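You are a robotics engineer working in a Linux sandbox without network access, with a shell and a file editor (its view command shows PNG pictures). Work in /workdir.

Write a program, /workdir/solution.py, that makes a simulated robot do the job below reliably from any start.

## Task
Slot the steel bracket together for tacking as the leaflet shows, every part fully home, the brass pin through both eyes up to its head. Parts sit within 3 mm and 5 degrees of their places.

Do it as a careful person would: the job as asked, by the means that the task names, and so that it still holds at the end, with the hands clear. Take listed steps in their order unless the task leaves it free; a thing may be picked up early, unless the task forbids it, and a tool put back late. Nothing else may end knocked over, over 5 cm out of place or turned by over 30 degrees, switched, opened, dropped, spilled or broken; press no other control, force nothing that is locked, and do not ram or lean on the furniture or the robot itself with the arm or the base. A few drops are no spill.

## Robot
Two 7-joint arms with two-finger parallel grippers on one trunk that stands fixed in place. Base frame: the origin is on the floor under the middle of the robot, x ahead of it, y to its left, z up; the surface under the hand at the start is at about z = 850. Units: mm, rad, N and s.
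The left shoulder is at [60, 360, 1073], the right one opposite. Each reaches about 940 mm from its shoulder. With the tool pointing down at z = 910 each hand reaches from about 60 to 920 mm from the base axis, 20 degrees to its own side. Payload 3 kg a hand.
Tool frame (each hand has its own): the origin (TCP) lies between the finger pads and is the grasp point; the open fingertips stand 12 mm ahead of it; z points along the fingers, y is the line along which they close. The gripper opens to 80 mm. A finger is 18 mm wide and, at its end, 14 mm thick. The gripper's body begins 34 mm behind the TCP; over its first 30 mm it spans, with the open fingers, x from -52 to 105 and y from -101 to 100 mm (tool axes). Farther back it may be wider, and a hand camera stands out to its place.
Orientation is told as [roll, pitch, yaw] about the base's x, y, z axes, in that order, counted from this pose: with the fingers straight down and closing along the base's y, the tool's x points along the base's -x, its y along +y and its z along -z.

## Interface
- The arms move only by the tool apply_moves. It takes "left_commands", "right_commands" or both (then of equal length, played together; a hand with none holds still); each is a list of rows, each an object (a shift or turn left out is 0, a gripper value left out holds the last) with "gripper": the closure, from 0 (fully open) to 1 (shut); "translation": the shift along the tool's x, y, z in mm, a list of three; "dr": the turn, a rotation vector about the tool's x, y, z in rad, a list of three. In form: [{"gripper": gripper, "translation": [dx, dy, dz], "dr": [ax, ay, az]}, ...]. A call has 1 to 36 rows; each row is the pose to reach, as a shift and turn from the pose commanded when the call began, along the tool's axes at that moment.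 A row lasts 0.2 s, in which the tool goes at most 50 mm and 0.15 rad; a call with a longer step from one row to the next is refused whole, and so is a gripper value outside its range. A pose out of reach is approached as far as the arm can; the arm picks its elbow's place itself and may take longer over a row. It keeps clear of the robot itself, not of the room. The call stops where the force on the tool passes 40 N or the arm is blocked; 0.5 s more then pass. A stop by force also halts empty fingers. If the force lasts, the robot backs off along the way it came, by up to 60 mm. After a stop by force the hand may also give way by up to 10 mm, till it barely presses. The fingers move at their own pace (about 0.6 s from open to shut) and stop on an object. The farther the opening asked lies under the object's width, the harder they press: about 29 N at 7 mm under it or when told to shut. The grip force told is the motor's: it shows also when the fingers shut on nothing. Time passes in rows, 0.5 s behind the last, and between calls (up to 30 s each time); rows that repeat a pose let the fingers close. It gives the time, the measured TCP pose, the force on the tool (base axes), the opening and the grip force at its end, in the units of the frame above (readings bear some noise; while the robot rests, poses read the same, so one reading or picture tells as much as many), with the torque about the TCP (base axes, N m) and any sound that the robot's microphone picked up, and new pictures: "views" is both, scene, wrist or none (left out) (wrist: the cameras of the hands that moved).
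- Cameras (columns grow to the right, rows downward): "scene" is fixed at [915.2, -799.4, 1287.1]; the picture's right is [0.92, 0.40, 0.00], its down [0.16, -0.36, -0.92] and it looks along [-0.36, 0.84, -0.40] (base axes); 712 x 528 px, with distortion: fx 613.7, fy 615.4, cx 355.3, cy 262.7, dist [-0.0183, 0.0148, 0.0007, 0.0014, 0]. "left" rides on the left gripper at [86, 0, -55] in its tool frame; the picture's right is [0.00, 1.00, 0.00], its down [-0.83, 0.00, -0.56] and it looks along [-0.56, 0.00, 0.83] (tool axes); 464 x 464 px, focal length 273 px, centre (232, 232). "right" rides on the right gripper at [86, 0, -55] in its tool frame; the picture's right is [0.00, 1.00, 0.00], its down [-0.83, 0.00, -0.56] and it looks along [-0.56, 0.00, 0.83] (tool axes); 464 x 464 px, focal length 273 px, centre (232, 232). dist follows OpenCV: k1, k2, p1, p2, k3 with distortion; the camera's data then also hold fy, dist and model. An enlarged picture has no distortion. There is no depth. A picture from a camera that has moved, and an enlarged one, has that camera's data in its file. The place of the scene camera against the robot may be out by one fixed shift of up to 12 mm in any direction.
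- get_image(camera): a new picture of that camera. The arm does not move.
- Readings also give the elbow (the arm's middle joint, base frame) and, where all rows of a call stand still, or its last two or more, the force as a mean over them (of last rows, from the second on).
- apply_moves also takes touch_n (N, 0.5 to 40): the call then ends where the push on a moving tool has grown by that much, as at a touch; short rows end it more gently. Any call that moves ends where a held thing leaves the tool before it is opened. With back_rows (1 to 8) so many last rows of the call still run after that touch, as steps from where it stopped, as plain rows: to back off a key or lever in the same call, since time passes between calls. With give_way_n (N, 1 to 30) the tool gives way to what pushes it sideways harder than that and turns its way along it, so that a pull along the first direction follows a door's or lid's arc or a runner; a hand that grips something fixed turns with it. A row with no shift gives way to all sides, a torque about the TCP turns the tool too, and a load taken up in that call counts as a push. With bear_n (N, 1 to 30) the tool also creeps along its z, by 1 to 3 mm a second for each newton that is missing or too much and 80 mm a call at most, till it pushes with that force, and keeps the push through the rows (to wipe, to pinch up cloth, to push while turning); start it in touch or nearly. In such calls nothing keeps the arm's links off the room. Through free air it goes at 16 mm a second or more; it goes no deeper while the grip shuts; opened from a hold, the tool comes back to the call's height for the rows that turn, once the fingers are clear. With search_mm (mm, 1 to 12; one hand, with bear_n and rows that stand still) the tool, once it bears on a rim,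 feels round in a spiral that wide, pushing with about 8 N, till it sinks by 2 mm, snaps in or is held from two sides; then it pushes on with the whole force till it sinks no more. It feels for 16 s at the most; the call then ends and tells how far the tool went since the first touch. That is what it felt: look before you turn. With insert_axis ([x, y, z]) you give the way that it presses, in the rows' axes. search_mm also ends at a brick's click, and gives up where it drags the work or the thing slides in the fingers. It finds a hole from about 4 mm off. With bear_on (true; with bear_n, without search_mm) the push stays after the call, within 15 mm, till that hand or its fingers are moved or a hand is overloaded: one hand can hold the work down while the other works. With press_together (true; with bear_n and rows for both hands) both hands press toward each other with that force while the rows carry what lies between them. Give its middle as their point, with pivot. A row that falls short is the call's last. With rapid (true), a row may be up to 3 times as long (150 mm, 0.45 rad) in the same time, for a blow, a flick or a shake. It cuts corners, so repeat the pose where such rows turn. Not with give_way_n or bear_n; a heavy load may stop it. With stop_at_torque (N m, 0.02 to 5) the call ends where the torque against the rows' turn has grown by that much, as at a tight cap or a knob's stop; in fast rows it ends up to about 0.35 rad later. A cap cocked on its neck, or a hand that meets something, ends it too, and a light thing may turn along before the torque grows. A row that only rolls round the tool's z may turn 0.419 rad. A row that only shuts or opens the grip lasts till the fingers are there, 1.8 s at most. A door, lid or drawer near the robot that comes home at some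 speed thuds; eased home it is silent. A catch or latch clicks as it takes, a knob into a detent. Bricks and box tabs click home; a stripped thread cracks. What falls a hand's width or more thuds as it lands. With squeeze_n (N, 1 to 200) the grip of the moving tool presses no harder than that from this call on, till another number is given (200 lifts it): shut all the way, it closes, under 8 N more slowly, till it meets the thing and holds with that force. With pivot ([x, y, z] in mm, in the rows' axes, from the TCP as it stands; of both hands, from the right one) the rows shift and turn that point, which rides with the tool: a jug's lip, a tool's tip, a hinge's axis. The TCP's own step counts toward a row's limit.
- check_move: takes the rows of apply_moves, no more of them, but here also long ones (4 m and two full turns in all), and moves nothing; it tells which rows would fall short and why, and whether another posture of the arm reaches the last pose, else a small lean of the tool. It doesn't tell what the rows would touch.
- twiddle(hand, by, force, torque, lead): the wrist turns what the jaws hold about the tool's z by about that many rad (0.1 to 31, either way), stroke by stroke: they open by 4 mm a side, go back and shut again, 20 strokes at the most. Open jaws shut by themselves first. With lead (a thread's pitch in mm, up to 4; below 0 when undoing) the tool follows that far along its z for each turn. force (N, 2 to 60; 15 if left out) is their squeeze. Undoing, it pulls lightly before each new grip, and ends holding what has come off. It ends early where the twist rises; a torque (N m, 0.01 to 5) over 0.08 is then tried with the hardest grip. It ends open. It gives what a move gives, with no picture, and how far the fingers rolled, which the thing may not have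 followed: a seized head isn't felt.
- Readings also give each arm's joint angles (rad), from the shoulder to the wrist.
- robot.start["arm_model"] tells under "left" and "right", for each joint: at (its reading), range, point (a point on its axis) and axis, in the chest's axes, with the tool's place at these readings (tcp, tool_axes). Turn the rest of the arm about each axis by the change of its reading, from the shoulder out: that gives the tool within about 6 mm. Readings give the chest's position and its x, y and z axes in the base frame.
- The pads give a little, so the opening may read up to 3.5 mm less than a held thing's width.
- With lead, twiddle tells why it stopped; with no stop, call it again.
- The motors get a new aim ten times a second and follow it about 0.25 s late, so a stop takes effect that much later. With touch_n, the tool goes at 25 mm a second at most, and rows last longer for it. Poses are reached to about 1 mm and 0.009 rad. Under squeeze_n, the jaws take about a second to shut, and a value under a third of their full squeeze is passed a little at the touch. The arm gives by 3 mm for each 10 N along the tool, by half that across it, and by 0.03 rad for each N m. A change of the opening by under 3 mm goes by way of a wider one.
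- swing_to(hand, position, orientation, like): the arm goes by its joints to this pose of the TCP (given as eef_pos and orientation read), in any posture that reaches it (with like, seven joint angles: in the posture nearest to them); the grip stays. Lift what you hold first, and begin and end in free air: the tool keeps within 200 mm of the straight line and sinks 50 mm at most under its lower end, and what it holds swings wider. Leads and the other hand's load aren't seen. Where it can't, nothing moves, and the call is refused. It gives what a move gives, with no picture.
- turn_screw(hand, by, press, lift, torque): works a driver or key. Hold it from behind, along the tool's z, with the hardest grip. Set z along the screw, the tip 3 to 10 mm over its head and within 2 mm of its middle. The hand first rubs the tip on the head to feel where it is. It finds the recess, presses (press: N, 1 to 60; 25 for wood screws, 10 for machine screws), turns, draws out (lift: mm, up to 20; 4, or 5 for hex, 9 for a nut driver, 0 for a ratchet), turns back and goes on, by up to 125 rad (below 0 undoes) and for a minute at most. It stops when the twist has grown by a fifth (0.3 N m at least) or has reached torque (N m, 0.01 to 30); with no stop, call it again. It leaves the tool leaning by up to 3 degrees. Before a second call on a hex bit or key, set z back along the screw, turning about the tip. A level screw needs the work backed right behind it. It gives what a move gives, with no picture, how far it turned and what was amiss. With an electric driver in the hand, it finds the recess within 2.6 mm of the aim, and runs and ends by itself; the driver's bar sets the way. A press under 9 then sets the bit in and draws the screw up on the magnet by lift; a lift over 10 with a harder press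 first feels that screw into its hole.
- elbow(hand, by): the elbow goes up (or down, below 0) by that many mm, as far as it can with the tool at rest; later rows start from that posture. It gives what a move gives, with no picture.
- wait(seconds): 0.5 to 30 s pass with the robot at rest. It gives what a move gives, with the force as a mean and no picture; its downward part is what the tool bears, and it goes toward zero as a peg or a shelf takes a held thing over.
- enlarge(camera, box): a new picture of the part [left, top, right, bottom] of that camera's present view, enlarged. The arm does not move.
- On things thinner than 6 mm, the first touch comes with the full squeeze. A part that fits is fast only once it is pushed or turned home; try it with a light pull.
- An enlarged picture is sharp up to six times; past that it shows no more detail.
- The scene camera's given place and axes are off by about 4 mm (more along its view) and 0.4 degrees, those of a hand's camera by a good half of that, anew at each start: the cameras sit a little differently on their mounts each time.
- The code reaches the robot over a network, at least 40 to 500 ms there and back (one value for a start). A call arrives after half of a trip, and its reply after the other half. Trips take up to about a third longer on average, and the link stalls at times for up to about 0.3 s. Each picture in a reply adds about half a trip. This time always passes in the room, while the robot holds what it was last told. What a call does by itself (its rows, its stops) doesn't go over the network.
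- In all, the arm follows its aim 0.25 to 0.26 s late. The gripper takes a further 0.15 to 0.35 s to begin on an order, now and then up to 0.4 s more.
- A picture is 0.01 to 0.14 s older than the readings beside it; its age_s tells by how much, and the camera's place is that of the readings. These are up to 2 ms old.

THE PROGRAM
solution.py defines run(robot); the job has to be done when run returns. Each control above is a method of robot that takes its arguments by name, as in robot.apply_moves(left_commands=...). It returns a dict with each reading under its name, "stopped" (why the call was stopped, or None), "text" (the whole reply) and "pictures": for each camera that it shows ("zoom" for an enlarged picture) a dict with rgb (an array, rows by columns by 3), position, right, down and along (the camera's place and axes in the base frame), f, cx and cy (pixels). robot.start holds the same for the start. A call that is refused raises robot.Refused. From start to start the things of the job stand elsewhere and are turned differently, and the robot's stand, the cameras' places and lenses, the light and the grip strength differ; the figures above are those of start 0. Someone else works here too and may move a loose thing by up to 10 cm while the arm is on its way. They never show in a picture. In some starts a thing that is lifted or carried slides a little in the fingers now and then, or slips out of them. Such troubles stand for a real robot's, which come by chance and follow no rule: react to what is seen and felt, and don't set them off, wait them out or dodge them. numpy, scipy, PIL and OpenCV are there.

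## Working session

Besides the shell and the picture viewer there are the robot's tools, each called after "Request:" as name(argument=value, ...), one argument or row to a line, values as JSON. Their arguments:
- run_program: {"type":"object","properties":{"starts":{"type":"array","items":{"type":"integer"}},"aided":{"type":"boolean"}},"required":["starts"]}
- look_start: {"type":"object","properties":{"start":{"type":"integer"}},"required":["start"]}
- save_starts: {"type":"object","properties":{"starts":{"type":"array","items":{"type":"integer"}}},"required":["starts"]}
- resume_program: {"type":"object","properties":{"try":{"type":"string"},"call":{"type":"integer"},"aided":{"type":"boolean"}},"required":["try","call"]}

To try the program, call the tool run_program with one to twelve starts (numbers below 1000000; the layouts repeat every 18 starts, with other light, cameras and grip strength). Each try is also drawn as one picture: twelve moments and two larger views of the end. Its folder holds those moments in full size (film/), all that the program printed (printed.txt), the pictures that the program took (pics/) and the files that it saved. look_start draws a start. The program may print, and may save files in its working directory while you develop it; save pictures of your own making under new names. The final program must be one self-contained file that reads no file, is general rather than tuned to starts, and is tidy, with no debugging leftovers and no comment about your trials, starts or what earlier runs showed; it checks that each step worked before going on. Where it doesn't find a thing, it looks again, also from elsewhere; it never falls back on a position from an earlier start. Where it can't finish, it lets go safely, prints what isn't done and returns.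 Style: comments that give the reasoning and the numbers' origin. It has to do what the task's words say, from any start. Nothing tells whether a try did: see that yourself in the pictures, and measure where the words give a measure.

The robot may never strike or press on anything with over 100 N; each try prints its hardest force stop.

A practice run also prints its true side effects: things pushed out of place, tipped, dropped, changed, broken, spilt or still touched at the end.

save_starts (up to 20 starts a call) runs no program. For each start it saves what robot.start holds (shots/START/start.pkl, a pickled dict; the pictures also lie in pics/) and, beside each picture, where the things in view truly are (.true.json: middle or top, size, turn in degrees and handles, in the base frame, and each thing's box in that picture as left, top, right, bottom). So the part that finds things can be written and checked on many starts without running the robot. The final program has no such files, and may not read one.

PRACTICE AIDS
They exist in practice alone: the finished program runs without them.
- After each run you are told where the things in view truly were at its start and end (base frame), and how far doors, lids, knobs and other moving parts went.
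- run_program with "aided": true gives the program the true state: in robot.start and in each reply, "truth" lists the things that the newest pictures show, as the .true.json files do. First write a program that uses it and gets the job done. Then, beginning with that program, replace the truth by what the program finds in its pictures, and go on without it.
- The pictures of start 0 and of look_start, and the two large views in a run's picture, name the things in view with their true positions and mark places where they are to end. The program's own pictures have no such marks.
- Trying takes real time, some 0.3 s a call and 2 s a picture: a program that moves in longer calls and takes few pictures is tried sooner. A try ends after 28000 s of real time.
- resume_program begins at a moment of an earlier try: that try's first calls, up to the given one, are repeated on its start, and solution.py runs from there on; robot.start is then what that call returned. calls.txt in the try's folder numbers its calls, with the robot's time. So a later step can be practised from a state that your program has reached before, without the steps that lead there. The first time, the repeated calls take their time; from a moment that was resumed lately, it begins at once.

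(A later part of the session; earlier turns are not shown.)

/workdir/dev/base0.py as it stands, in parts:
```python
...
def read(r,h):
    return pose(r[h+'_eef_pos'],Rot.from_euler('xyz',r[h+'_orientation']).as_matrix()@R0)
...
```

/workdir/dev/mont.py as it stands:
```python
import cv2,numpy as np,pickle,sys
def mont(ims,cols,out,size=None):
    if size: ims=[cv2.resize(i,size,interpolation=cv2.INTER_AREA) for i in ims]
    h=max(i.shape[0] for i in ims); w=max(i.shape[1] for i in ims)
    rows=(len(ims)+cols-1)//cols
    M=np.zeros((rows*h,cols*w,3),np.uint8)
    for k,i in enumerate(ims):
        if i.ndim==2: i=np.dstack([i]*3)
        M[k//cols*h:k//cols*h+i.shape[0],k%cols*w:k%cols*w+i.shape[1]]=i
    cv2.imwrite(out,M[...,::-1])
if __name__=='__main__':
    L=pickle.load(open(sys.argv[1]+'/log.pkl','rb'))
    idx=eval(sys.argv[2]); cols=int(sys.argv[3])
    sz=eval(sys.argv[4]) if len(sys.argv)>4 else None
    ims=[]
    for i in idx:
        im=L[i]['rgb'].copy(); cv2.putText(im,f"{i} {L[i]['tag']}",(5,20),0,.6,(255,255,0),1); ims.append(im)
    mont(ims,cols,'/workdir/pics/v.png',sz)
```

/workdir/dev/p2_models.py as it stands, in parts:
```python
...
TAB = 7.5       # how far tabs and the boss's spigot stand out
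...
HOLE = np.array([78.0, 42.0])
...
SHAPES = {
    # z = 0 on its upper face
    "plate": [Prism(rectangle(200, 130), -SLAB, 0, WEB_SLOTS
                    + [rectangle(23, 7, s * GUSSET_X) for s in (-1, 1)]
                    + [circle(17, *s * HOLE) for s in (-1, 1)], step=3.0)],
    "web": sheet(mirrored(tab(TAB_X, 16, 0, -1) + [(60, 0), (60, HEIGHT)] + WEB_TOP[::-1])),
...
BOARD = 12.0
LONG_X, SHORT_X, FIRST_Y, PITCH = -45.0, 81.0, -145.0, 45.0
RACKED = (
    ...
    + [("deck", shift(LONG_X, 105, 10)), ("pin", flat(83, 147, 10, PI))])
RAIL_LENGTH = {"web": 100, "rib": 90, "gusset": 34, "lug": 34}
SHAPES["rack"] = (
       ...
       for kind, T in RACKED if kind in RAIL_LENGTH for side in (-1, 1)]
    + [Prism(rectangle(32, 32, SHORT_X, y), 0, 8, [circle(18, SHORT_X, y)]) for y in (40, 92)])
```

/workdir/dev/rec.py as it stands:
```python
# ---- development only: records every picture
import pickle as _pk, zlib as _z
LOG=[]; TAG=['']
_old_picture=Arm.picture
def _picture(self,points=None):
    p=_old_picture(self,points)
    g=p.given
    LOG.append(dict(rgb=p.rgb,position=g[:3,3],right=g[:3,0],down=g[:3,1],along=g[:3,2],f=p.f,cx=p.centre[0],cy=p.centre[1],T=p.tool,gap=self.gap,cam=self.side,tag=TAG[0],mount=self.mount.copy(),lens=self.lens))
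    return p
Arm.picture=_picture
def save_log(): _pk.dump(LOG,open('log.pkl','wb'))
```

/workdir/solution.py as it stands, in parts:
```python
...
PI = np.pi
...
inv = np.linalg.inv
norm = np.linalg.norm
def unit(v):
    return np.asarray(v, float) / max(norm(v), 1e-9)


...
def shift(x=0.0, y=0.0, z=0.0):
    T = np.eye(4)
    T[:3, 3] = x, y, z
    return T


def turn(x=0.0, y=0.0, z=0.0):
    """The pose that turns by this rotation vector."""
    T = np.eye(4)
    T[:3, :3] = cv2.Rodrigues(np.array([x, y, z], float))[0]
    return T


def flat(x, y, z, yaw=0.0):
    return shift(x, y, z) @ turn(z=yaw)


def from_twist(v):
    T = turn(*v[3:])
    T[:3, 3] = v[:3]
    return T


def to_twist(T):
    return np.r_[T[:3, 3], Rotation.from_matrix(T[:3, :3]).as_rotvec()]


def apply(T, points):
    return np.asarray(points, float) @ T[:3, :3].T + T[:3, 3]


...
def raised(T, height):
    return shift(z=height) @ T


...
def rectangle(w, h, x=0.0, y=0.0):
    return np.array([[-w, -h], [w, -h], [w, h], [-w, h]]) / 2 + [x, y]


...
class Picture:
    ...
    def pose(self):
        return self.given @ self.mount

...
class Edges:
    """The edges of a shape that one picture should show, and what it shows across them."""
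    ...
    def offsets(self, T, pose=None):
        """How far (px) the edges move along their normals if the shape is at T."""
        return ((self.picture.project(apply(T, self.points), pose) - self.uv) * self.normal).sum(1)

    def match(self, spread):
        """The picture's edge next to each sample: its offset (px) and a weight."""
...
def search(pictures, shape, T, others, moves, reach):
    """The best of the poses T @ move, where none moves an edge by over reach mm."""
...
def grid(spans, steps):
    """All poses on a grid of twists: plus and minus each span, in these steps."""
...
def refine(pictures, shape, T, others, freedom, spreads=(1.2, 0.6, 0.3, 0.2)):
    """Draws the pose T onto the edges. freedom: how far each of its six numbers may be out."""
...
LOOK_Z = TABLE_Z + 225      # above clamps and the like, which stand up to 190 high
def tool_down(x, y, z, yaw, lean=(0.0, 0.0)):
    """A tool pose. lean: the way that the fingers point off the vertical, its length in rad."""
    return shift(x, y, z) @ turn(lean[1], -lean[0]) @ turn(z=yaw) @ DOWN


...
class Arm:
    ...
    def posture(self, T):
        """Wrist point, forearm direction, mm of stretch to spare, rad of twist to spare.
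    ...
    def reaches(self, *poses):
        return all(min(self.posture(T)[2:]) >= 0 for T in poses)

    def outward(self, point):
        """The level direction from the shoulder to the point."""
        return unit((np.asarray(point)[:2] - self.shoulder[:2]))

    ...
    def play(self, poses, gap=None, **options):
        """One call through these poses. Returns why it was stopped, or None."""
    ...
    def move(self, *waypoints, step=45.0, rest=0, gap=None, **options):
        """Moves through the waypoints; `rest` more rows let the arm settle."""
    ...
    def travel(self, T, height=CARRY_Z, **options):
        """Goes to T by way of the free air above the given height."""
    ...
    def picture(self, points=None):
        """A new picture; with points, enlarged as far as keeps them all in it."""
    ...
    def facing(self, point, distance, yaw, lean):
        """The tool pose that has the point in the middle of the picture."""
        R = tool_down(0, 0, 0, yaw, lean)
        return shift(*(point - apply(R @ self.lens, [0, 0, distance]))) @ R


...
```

View /workdir/pics/v.png

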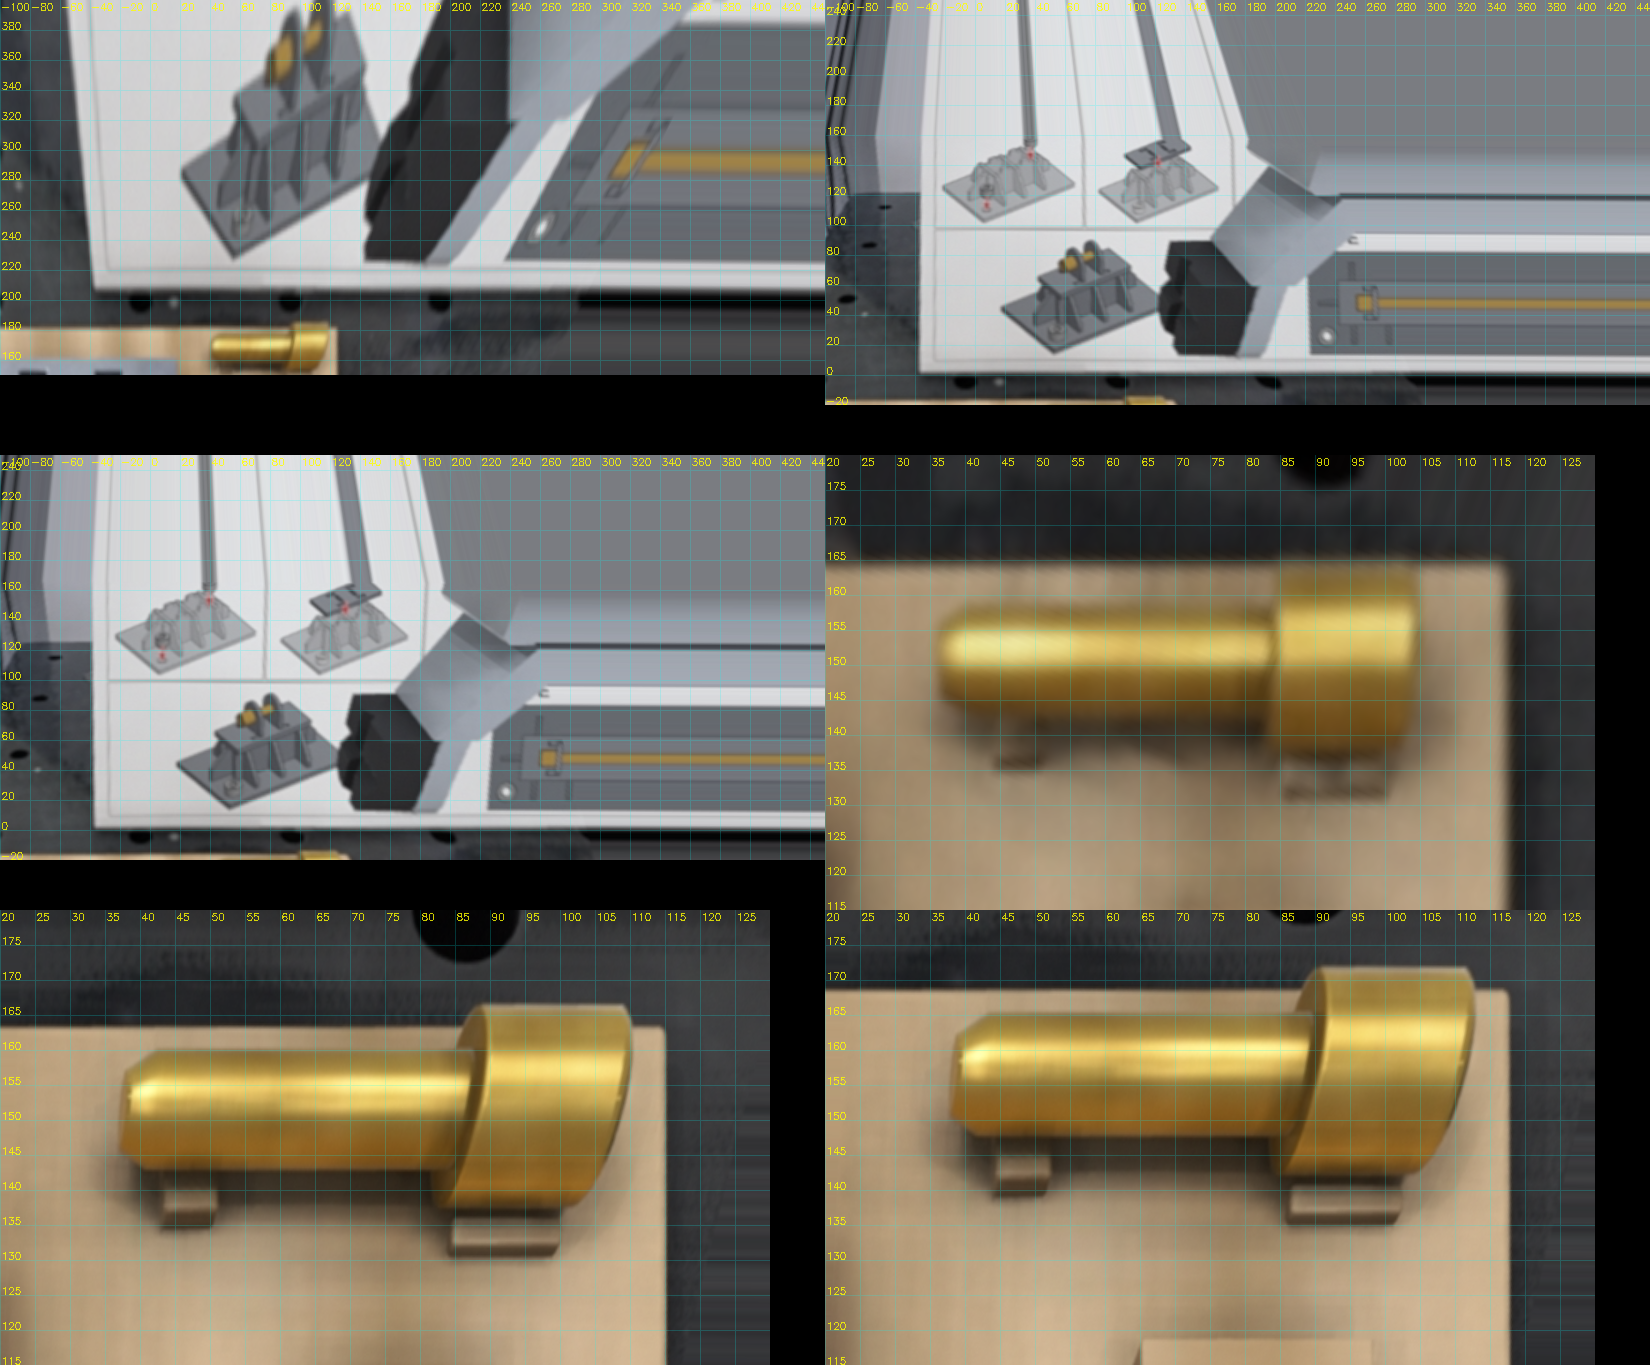

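```bash
cd /workdir/dev; python3 - <<'E'
s=open('p2_models.py').read()
s=s.replace("LONG_X, SHORT_X, FIRST_Y, PITCH = -45.0, 81.0,","LONG_X, SHORT_X, FIRST_Y, PITCH = -45.0, 80.0,")
s=s.replace('"gusset": 34, "lug": 34}','"gusset": 36, "lug": 36}').replace("for y in (40, 92)]","for y in (37, 93)]")
open('p2_models.py','w').write(s)
E
cat > e7.py <<'E'
def calibrate(pictures, T):
    sets=[]
    for p in pictures:
        own=search([p],SHAPES['plate'],T,[],grid([8,8,0,0,0,.02],[1,1,1,1,1,.01]),11)
        own=refine([p],SHAPES['plate'],own,[],np.array([5,5,5,.02,.02,.02]),(1.5,1,.6,.3,.2))
        e=Edges(p,SHAPES['plate'],own,[],1); sets.append((e,*e.match(.2)))
    def f(v):
        return np.concatenate([(e.offsets(T@flat(*v[:4]),e.picture.given@from_twist(v[4:]))-d)*np.sqrt(m) for e,d,m in sets]+[[v[2]*0]])
    r=least_squares(f,np.zeros(10),loss='cauchy',f_scale=.5,x_scale=[1,1,1,.01,1,1,1,.01,.01,.01])
    print('cal',r.x,np.median(abs(r.fun)))
    return T@flat(*r.x[:4]),from_twist(r.x[4:])
def run(robot):
    np.set_printoptions(precision=3,suppress=True,linewidth=150)
    R,L=Arm(robot,'right'),Arm(robot,'left')
    def truth(name):
        tr=robot.get_image(camera='scene')['truth']; tr=tr['things'] if isinstance(tr,dict) else tr
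        return [t for t in tr if name in t['name']]
    def look(arm,point,twists,leans,dist,tag,pts=None):
        point=np.array(point,float); out=arm.outward(point); az=np.arctan2(out[1],out[0]); ps=[]
        for tw in twists:
            for lean in leans:
                d=dist
                T=arm.facing(point,d,az+tw,out*lean)
                while T[2,3]<LOOK_Z: d+=10; T=arm.facing(point,d,az+tw,out*lean)
                if arm.reaches(T):
                    arm.travel(T,LOOK_Z,rest=3)
                    TAG[0]=tag; ps.append(arm.picture(pts)); break
            else: print('none',tag,tw)
        return ps
    def st(tag): print(tag,R.pose[:3,3],'err',to_twist(inv(R.aim)@R.pose)[:3],'F',R.force,R.reply['stopped'],R.reply['time_s'])
    park=lambda a:a.travel(tool_down(380,a.shoulder[1]*1.3,1150,0),LOOK_Z)
    try:
        park(L)
        t=truth('foot')[0]; P=flat(*t['centre'][:2],858,np.radians(t['yaw']))
        w=truth('web'); w=min(w,key=lambda t:t['centre'][1]); W=flat(*w['centre'][:2],862+TAB,np.radians(w['yaw']))
        pts=apply(P,np.c_[rectangle(206,136),np.zeros(4)])
        ps=look(R,P[:3,3],[-1.3,0,1.5,3.0],[0,.15,.3,.45,.6],280,'cal',pts)
        ps+=look(R,P[:3,3],[3.0],[.6,.45],420,'cal',pts)
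        P,M=calibrate(ps,P); R.mount[:]=M
        dz=858-P[2,3]; P[2,3]=858
        hole=min((apply(P,[*(s*HOLE),0]) for s in (1,-1)),key=lambda h:norm(h-R.shoulder))
        out=R.outward(hole); az=np.arctan2(out[1],out[0])
        def hook(p,az,depth):
            o=np.array([np.cos(az),np.sin(az)])
            Rm=tool_down(0,0,0,az+PI,o*.52)@turn(x=.085)
            tips=apply(Rm,[[-7.5,47.25,11],[-7.5,-47.25,11]]); tip=tips[tips[:,2].argmin()]
            return shift(p[0]-o[0]*1.2,p[1]-o[1]*1.2,858-depth)@shift(*-tip)@Rm
        H=hook(hole,az,0); print('reach',R.posture(H)[2:])
        R.travel(raised(H,20),1000,rest=2,gap=80); st('above'); TAG[0]='hook'; R.picture()
        R.move(raised(H,3),step=8,touch_n=6); st('near')
        R.move(raised(H,-7),step=1.2,touch_n=5); st('down'); depth=H[2,3]-R.pose[2,3]; print('depth',depth)
        R.picture(np.array([hole+[25,25,0],hole-[25,25,0],hole+[25,-25,0],hole-[25,-25,0]]))
        goal=np.array([560,-330,858.]); here=hole
        for k,goal in enumerate([hole+unit([-1,-1,0])*30,hole+unit([-1,-1,0])*130,hole+unit([-1,-1,0])*260,hole+unit([-1,-1,0])*260+unit([-1,.6,0])*120]):
            o=R.outward(goal)
            R.move(hook(goal,np.arctan2(o[1],o[0]),depth+1.2),step=8); st('drag'); TAG[0]='drag'; R.picture()
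            t=truth('foot'); 
            if t: print('   ',t[0]['centre'],t[0]['yaw'],'hole',goal)
        R.move(raised(R.aim,60))
        t=truth('foot')[0]; P=flat(*t['centre'][:2],858,np.radians(t['yaw']))
        look(R,P[:3,3],[0],[0],280,'after')
    except Trouble as e: print(e)
    save_log()
E
cat p1*.py p2*.py p3*.py p5*.py rec.py e7.py > ../solution.py
```

```text
(no output)
```

Request:
run_program(
  starts=[13],
  aided=true,
)

```text
start 13: the program ran to its end; ended at 49 s after 32 calls; force stops 0; side effects: none; picture: runs/009_start13/film.png
truly, at the start (base frame, mm): slotted foot plate middle [865.0, -82.0, 854.0], turned -129.0 degrees; long web middle [502.0, -8.0, 894.0], turned -43.0 degrees; toe gusset middle [595.0, -94.0, 888.0], turned -43.0 degrees; eye lug middle [655.0, -27.0, 888.0], turned -43.0 degrees; bolt boss middle [694.0, -165.0, 861.0], turned 62.0 degrees; long web middle [533.0, 25.0, 894.0], turned -43.0 degrees; toe gusset middle [625.0, -61.0, 888.0], turned -43.0 degrees; eye lug middle [686.0, 6.0, 888.0], turned -43.0 degrees; bolt boss middle [881.0, 29.0, 869.0], turned 109.0 degrees; cross rib middle [563.0, 58.0, 887.0], turned -43.0 degrees; cross rib middle [594.0, 91.0, 887.0], turned -43.0 degrees; cross rib middle [624.0, 124.0, 887.0], turned -43.0 degrees; slotted deck middle [672.0, 175.0, 876.0], turned -43.0 degrees; brass lining pin middle [786.0, 127.0, 872.0], turned 47.0 degrees; clamp screw middle [937.0, -336.0, 948.0], turned to -240.0 degrees (shut -1440.0, open 1440.0); plate rack board middle [634.0, 68.0, 862.0], turned -43.0 degrees
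truly, at the end (base frame, mm): slotted foot plate middle [860.0, -88.0, 854.0], turned -132.0 degrees; long web middle [502.0, -8.0, 894.0], turned -43.0 degrees; toe gusset middle [595.0, -94.0, 888.0], turned -43.0 degrees; eye lug middle [655.0, -27.0, 888.0], turned -43.0 degrees; bolt boss middle [694.0, -165.0, 861.0], turned 62.0 degrees; long web middle [533.0, 25.0, 894.0], turned -43.0 degrees; toe gusset middle [625.0, -61.0, 888.0], turned -43.0 degrees; eye lug middle [686.0, 6.0, 888.0], turned -43.0 degrees; bolt boss middle [883.0, 21.0, 869.0], turned 105.0 degrees; cross rib middle [563.0, 58.0, 887.0], turned -43.0 degrees; cross rib middle [594.0, 91.0, 887.0], turned -43.0 degrees; cross rib middle [624.0, 124.0, 887.0], turned -43.0 degrees; slotted deck middle [672.0, 175.0, 876.0], turned -43.0 degrees; brass lining pin middle [786.0, 127.0, 872.0], turned 47.0 degrees; plate rack board middle [634.0, 68.0, 862.0], turned -43.0 degrees; clamp pad middle [934.0, -339.0, 904.0], slid to -1.2 (shut -7.0, open 7.0)
truly, parts that move: clamp screw turns from -1440 (shut) to 1440 (open) degrees: -240 at the start, -240 to -240 on the way, -240 at the end; clamp pad slides from -7 (shut) to 7 (open) mm: -1.2 at the start, -1.2 to -1.2 on the way, -1.2 at the end; clamp arm slides from -20 (shut) to 60 (open) mm: 0.5 at the start, 0.5 to 0.5 on the way, 0.5 at the end
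cal [ 0.991 -0.073 -1.123  0.009  0.324  1.406 -0.734  0.001  0.006 -0.003] 0.3152178685826517
reach (np.float64(2.8642423540990336), np.float64(0.22842990056410262))
above [ 837.2 -124.5  893.7] err [0. 0. 0.] F [ 0.23 -0.03 -0.23] None 25.9
near [ 835.2 -126.2  877.8] err [-0.439  0.335 -0.351] F [0.2 0.7 0.4] None 27.8
down [ 835.2 -126.5  873.9] err [ 0. -0.  0.] F [-0.5  0.8  0.7] stopped in row 9 (right hand): the force on the tool changed by as much as was asked; the commanded pose now lies on the row's line, as far along as the tool got 30.4
depth 0.8193311227819322
drag [ 816.2 -145.1  876.5] err [ 0.  0. -0.] F [3.4 4.1 5.7] None 32.5
    [860.0, -88.0, 854.0] -132.0 hole [ 827.462 -191.134  858.   ]
drag [ 746.8 -217.9  869.4] err [0. 0. 0.] F [ 0.6  0.  -0.5] None 36.7
    [860.0, -88.0, 854.0] -132.0 hole [ 756.752 -261.845  858.   ]
drag [ 662.4 -307.6  872.8] err [ 0.158 -0.034  0.007] F [0.8 0.5 0.6] None 41.5
    [860.0, -88.0, 854.0] -132.0 hole [ 664.828 -353.769  858.   ]
drag [ 552.5 -246.   873.1] err [-0.52  -0.603 -0.594] F [-0.7  0.1  0.7] None 46.3
    [860.0, -88.0, 854.0] -132.0 hole [ 561.929 -292.029  858.   ]
none after 0
```

```bash
cd /workdir; python3 dev/mont.py runs/009_start13 "range(5,11)" 3
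```

```text
(no output)
```

View /workdir/pics/v.png

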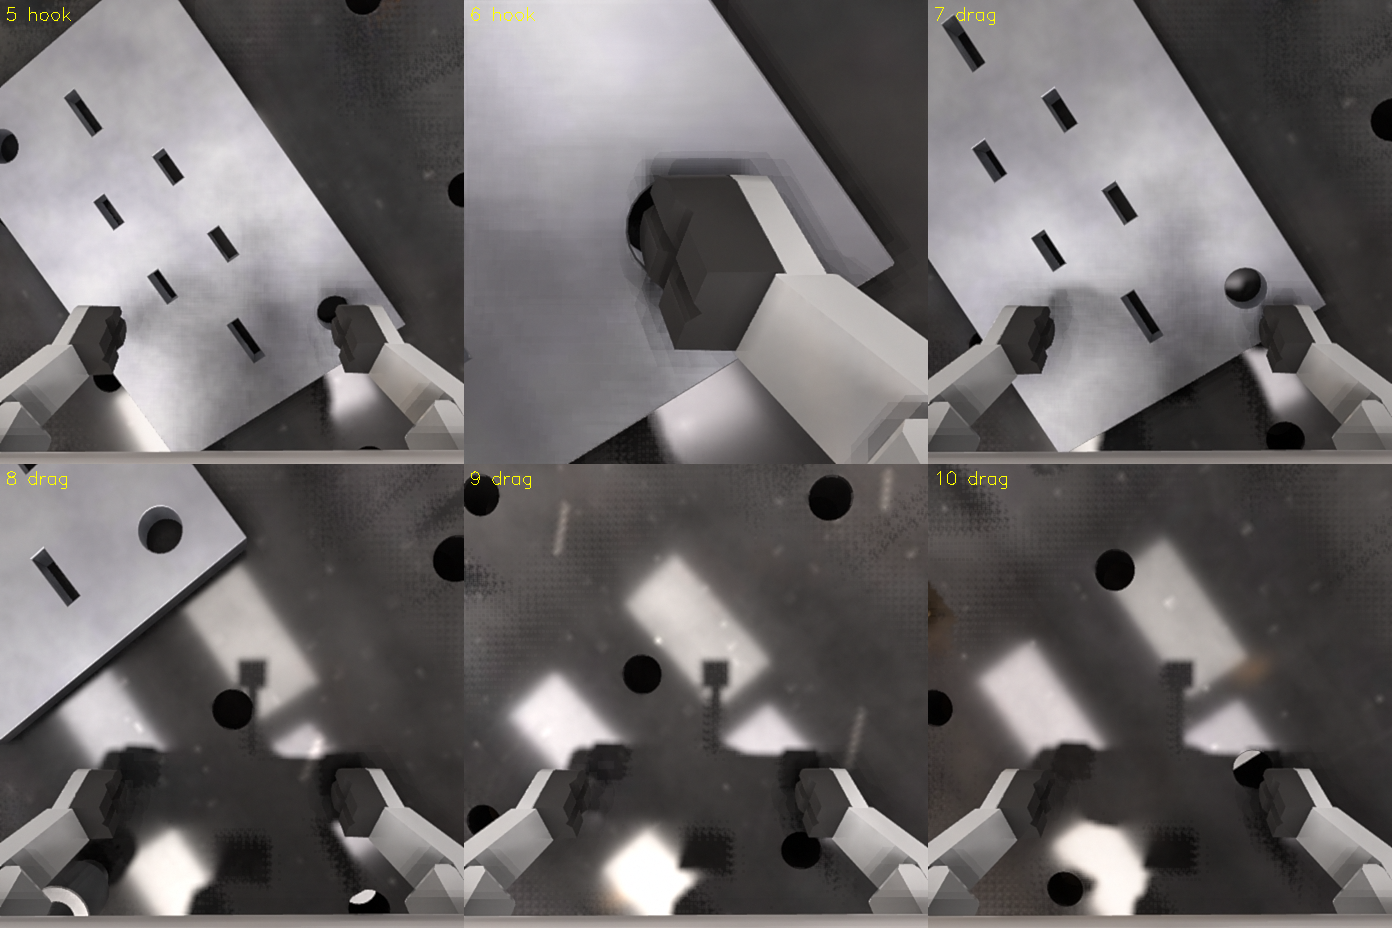

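```bash
cd /workdir/dev; cat > e8.py <<'E'
def run(robot):
    np.set_printoptions(precision=3,suppress=True,linewidth=150)
    R,L=Arm(robot,'right'),Arm(robot,'left')
    def truth(name):
        tr=robot.get_image(camera='scene')['truth']; tr=tr['things'] if isinstance(tr,dict) else tr
        return [t for t in tr if name in t['name']]
    def st(tag): print(tag,R.pose[:3,3],'F',R.force,(R.reply['stopped'] or '')[:60],R.reply['time_s'])
    park=lambda a:a.travel(tool_down(380,a.shoulder[1]*1.3,1150,0),LOOK_Z)
    try:
        park(L)
        P=flat(865,-82,858,np.radians(-129))@flat(.991,-.073,0,.009); R.mount[:]=from_twist([0.324,1.406,-0.734,0.001,0.006,-0.003])
        hole=min((apply(P,[*(s*HOLE),0]) for s in (1,-1)),key=lambda h:norm(h-R.shoulder))
        out=R.outward(hole); az=np.arctan2(out[1],out[0])
        def hook(p,az,depth,lean=.52,roll=.085,back=2):
            o=np.array([np.cos(az),np.sin(az)])
            Rm=tool_down(0,0,0,az+PI,o*lean)@turn(x=roll)
            tips=apply(Rm,[[-9,47.25,12],[-9,-47.25,12]]); tip=tips[tips[:,2].argmin()]
            return shift(p[0]-o[0]*back,p[1]-o[1]*back,858-depth)@shift(*-tip)@Rm
        def probe(tag,H,deep):
            R.travel(raised(H,6),880,rest=1,gap=80)
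            out=[]
            for d in deep:
                R.play([raised(H,-d)]*4); R.aim=raised(H,-d)
                out.append(f"{H[2,3]-R.pose[2,3]:.1f}:{R.force[2]:.1f}")
                if R.force[2]>12: break
            print(tag,out,R.force)
        spot=apply(P,[70,-35,0]); spot=min((apply(P,[s*70,-s*35,0]) for s in (1,-1)),key=lambda h:norm(h-R.shoulder))
        R.travel(raised(hook(spot,az,0),40),1000,gap=80)
        for lean in (.3,.52,.75):
            probe(f'flat {lean}',hook(spot,az,0,lean),range(-1,9))
            R.move(raised(R.aim,15))
        for lean,back in ((.52,0),(.52,4),(.75,0),(.52,2)):
            H=hook(hole,az,0,lean,back=back)
            probe(f'hole {lean} {back}',H,range(1,12))
            if back!=2: R.move(raised(R.aim,15))
        depth=H[2,3]-R.aim[2,3]
        TAG[0]='hook'; R.picture(np.array([hole+[25,25,0],hole-[25,25,0],hole+[25,-25,0],hole-[25,-25,0]]))
        for k,goal in enumerate([hole+unit([-1,-1,0])*d for d in (5,10,20,40,130,260)]+[hole+unit([-1,-1,0])*260+unit([-1,.6,0])*120]):
            o=R.outward(goal)
            T=hook(goal,np.arctan2(o[1],o[0]),depth)
            R.move(T,step=6,rest=2); st('drag'); print('  depth',T[2,3]+depth-R.pose[2,3]); R.aim=T; TAG[0]='drag'; R.picture()
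            t=truth('foot'); 
            if t: print('   ',t[0]['centre'],t[0]['yaw'],'hole',goal)
        R.move(raised(R.aim,60))
    except Trouble as e: print(e)
    save_log()
E
cat p1*.py p2*.py p3*.py p5*.py rec.py e8.py > ../solution.py
```

```text
(no output)
```

Request:
run_program(
  starts=[13],
  aided=true,
)

```text
start 13: the program ran to its end; ended at 167 s after 111 calls; force stops 0; side effects: none; picture: runs/010_start13/film.png
truly, at the start (base frame, mm): slotted foot plate middle [865.0, -82.0, 854.0], turned -129.0 degrees; long web middle [502.0, -8.0, 894.0], turned -43.0 degrees; toe gusset middle [595.0, -94.0, 888.0], turned -43.0 degrees; eye lug middle [655.0, -27.0, 888.0], turned -43.0 degrees; bolt boss middle [694.0, -165.0, 861.0], turned 62.0 degrees; long web middle [533.0, 25.0, 894.0], turned -43.0 degrees; toe gusset middle [625.0, -61.0, 888.0], turned -43.0 degrees; eye lug middle [686.0, 6.0, 888.0], turned -43.0 degrees; bolt boss middle [881.0, 29.0, 869.0], turned 109.0 degrees; cross rib middle [563.0, 58.0, 887.0], turned -43.0 degrees; cross rib middle [594.0, 91.0, 887.0], turned -43.0 degrees; cross rib middle [624.0, 124.0, 887.0], turned -43.0 degrees; slotted deck middle [672.0, 175.0, 876.0], turned -43.0 degrees; brass lining pin middle [786.0, 127.0, 872.0], turned 47.0 degrees; clamp screw middle [937.0, -336.0, 948.0], turned to -240.0 degrees (shut -1440.0, open 1440.0); plate rack board middle [634.0, 68.0, 862.0], turned -43.0 degrees
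truly, at the end (base frame, mm): slotted foot plate middle [703.0, -285.0, 854.0], turned 176.0 degrees; long web middle [502.0, -8.0, 894.0], turned -43.0 degrees; toe gusset middle [595.0, -94.0, 888.0], turned -43.0 degrees; eye lug middle [655.0, -27.0, 888.0], turned -43.0 degrees; bolt boss middle [679.0, -169.0, 861.0], turned 52.0 degrees; long web middle [533.0, 25.0, 894.0], turned -43.0 degrees; toe gusset middle [625.0, -61.0, 888.0], turned -43.0 degrees; eye lug middle [685.0, 6.0, 888.0], turned -43.0 degrees; bolt boss middle [893.0, -20.0, 862.0], turned 146.0 degrees; cross rib middle [563.0, 58.0, 887.0], turned -43.0 degrees; cross rib middle [594.0, 91.0, 887.0], turned -43.0 degrees; cross rib middle [624.0, 124.0, 887.0], turned -43.0 degrees; slotted deck middle [672.0, 175.0, 876.0], turned -43.0 degrees; brass lining pin middle [786.0, 127.0, 872.0], turned 47.0 degrees; plate rack board middle [634.0, 68.0, 862.0], turned -43.0 degrees; clamp pad middle [934.0, -339.0, 904.0], slid to -1.2 (shut -7.0, open 7.0)
truly, parts that move: clamp screw turns from -1440 (shut) to 1440 (open) degrees: -240 at the start, -240 to -240 on the way, -240 at the end; clamp pad slides from -7 (shut) to 7 (open) mm: -1.2 at the start, -1.2 to -1.2 on the way, -1.2 at the end; clamp arm slides from -20 (shut) to 60 (open) mm: 0.5 at the start, 0.5 to 0.6 on the way, 0.6 at the end
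flat 0.3 ['-0.6:0.8', '-0.4:2.1', '-0.3:4.0', '-0.2:5.1', '-0.4:7.3', '-0.4:7.1', '-0.2:9.0', '-0.1:10.1', '0.1:11.1', '0.3:13.1'] [-3.08 -0.84 13.07]
flat 0.52 ['-1.0:0.6', '-0.8:2.1', '-0.6:4.0', '-0.5:5.5', '-0.5:5.5', '0.0:6.7', '0.1:8.2', '0.3:10.0', '0.4:11.3', '0.3:12.8'] [-3.47 -0.35 12.75]
flat 0.75 ['-0.8:0.1', '-0.3:1.1', '-0.1:3.5', '-0.1:3.3', '0.1:5.2', '0.2:6.5', '0.3:7.8', '0.4:9.7', '0.4:10.9', '0.5:12.8'] [-0.38 -1.   12.79]
hole 0.52 0 ['0.7:0.1', '0.9:1.8', '0.9:2.3', '1.1:3.9', '1.2:5.3', '1.3:6.4', '1.5:8.1', '1.5:8.4', '1.6:9.5', '1.8:11.1', '2.0:12.0'] [-2.57  2.89 12.03]
hole 0.52 4 ['0.4:-0.1', '1.2:-0.0', '1.7:1.0', '2.7:2.3', '3.1:3.6', '3.1:4.1', '3.2:5.3', '3.5:7.0', '3.6:8.2', '3.7:9.2', '3.9:10.7'] [-2.57  0.29 10.71]
hole 0.75 0 ['2.2:-0.1', '2.2:0.1', '3.1:-0.3', '3.4:1.8', '4.0:3.6', '4.1:3.9', '4.2:5.3', '4.4:6.4', '4.4:6.8', '4.5:7.6', '4.5:9.4'] [-5.16 -0.35  9.36]
hole 0.52 2 ['1.1:0.5', '1.3:1.8', '1.5:3.9', '1.5:4.1', '1.8:5.4', '1.9:7.1', '2.1:8.1', '2.2:9.4', '2.3:10.4', '2.4:12.1'] [-5.91  0.41 12.14]
drag [ 834.3 -126.8  873.2] F [2.12 3.91 9.53]  140.1
  depth 3.1293373995133607
    [865.0, -83.0, 854.0] -129.0 hole [ 845.121 -173.453  858.   ]
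drag [ 831.5 -129.4  873.5] F [ 4.25  6.16 10.02]  142.3
  depth 2.829337399513406
    [863.0, -85.0, 854.0] -130.0 hole [ 841.586 -176.989  858.   ]
drag [ 824.1 -136.2  873.8] F [ 3.17  7.09 10.8 ]  144.7
  depth 2.5293373995134516
    [860.0, -92.0, 854.0] -132.0 hole [ 834.515 -184.06   858.   ]
drag [ 811.  -150.2  874.1] F [ 3.11  8.14 12.19]  147.5
  depth 2.2293373995133834
    [853.0, -108.0, 854.0] -137.0 hole [ 820.373 -198.202  858.   ]
drag [ 751.8 -212.5  875.3] F [ 5.04  8.9  14.86]  152.5
  depth 1.0293373995134516
    [814.0, -180.0, 854.0] -152.0 hole [ 756.733 -261.841  858.   ]
drag [ 666.9 -304.9  874.9] F [ 6.16  6.87 13.33]  158.7
  depth 1.4293373995134289
    [735.0, -284.0, 854.0] -162.0 hole [ 664.809 -353.765  858.   ]
drag [ 557.6 -250.4  868.3] F [ 4.52 -3.97  6.36]  165.0
  depth 8.029337399513452
    [703.0, -285.0, 854.0] 176.0 hole [ 561.91  -292.026  858.   ]
```

```bash
cd /workdir; python3 dev/mont.py runs/010_start13 "range(0,8)" 4
```

```text
(no output)
```

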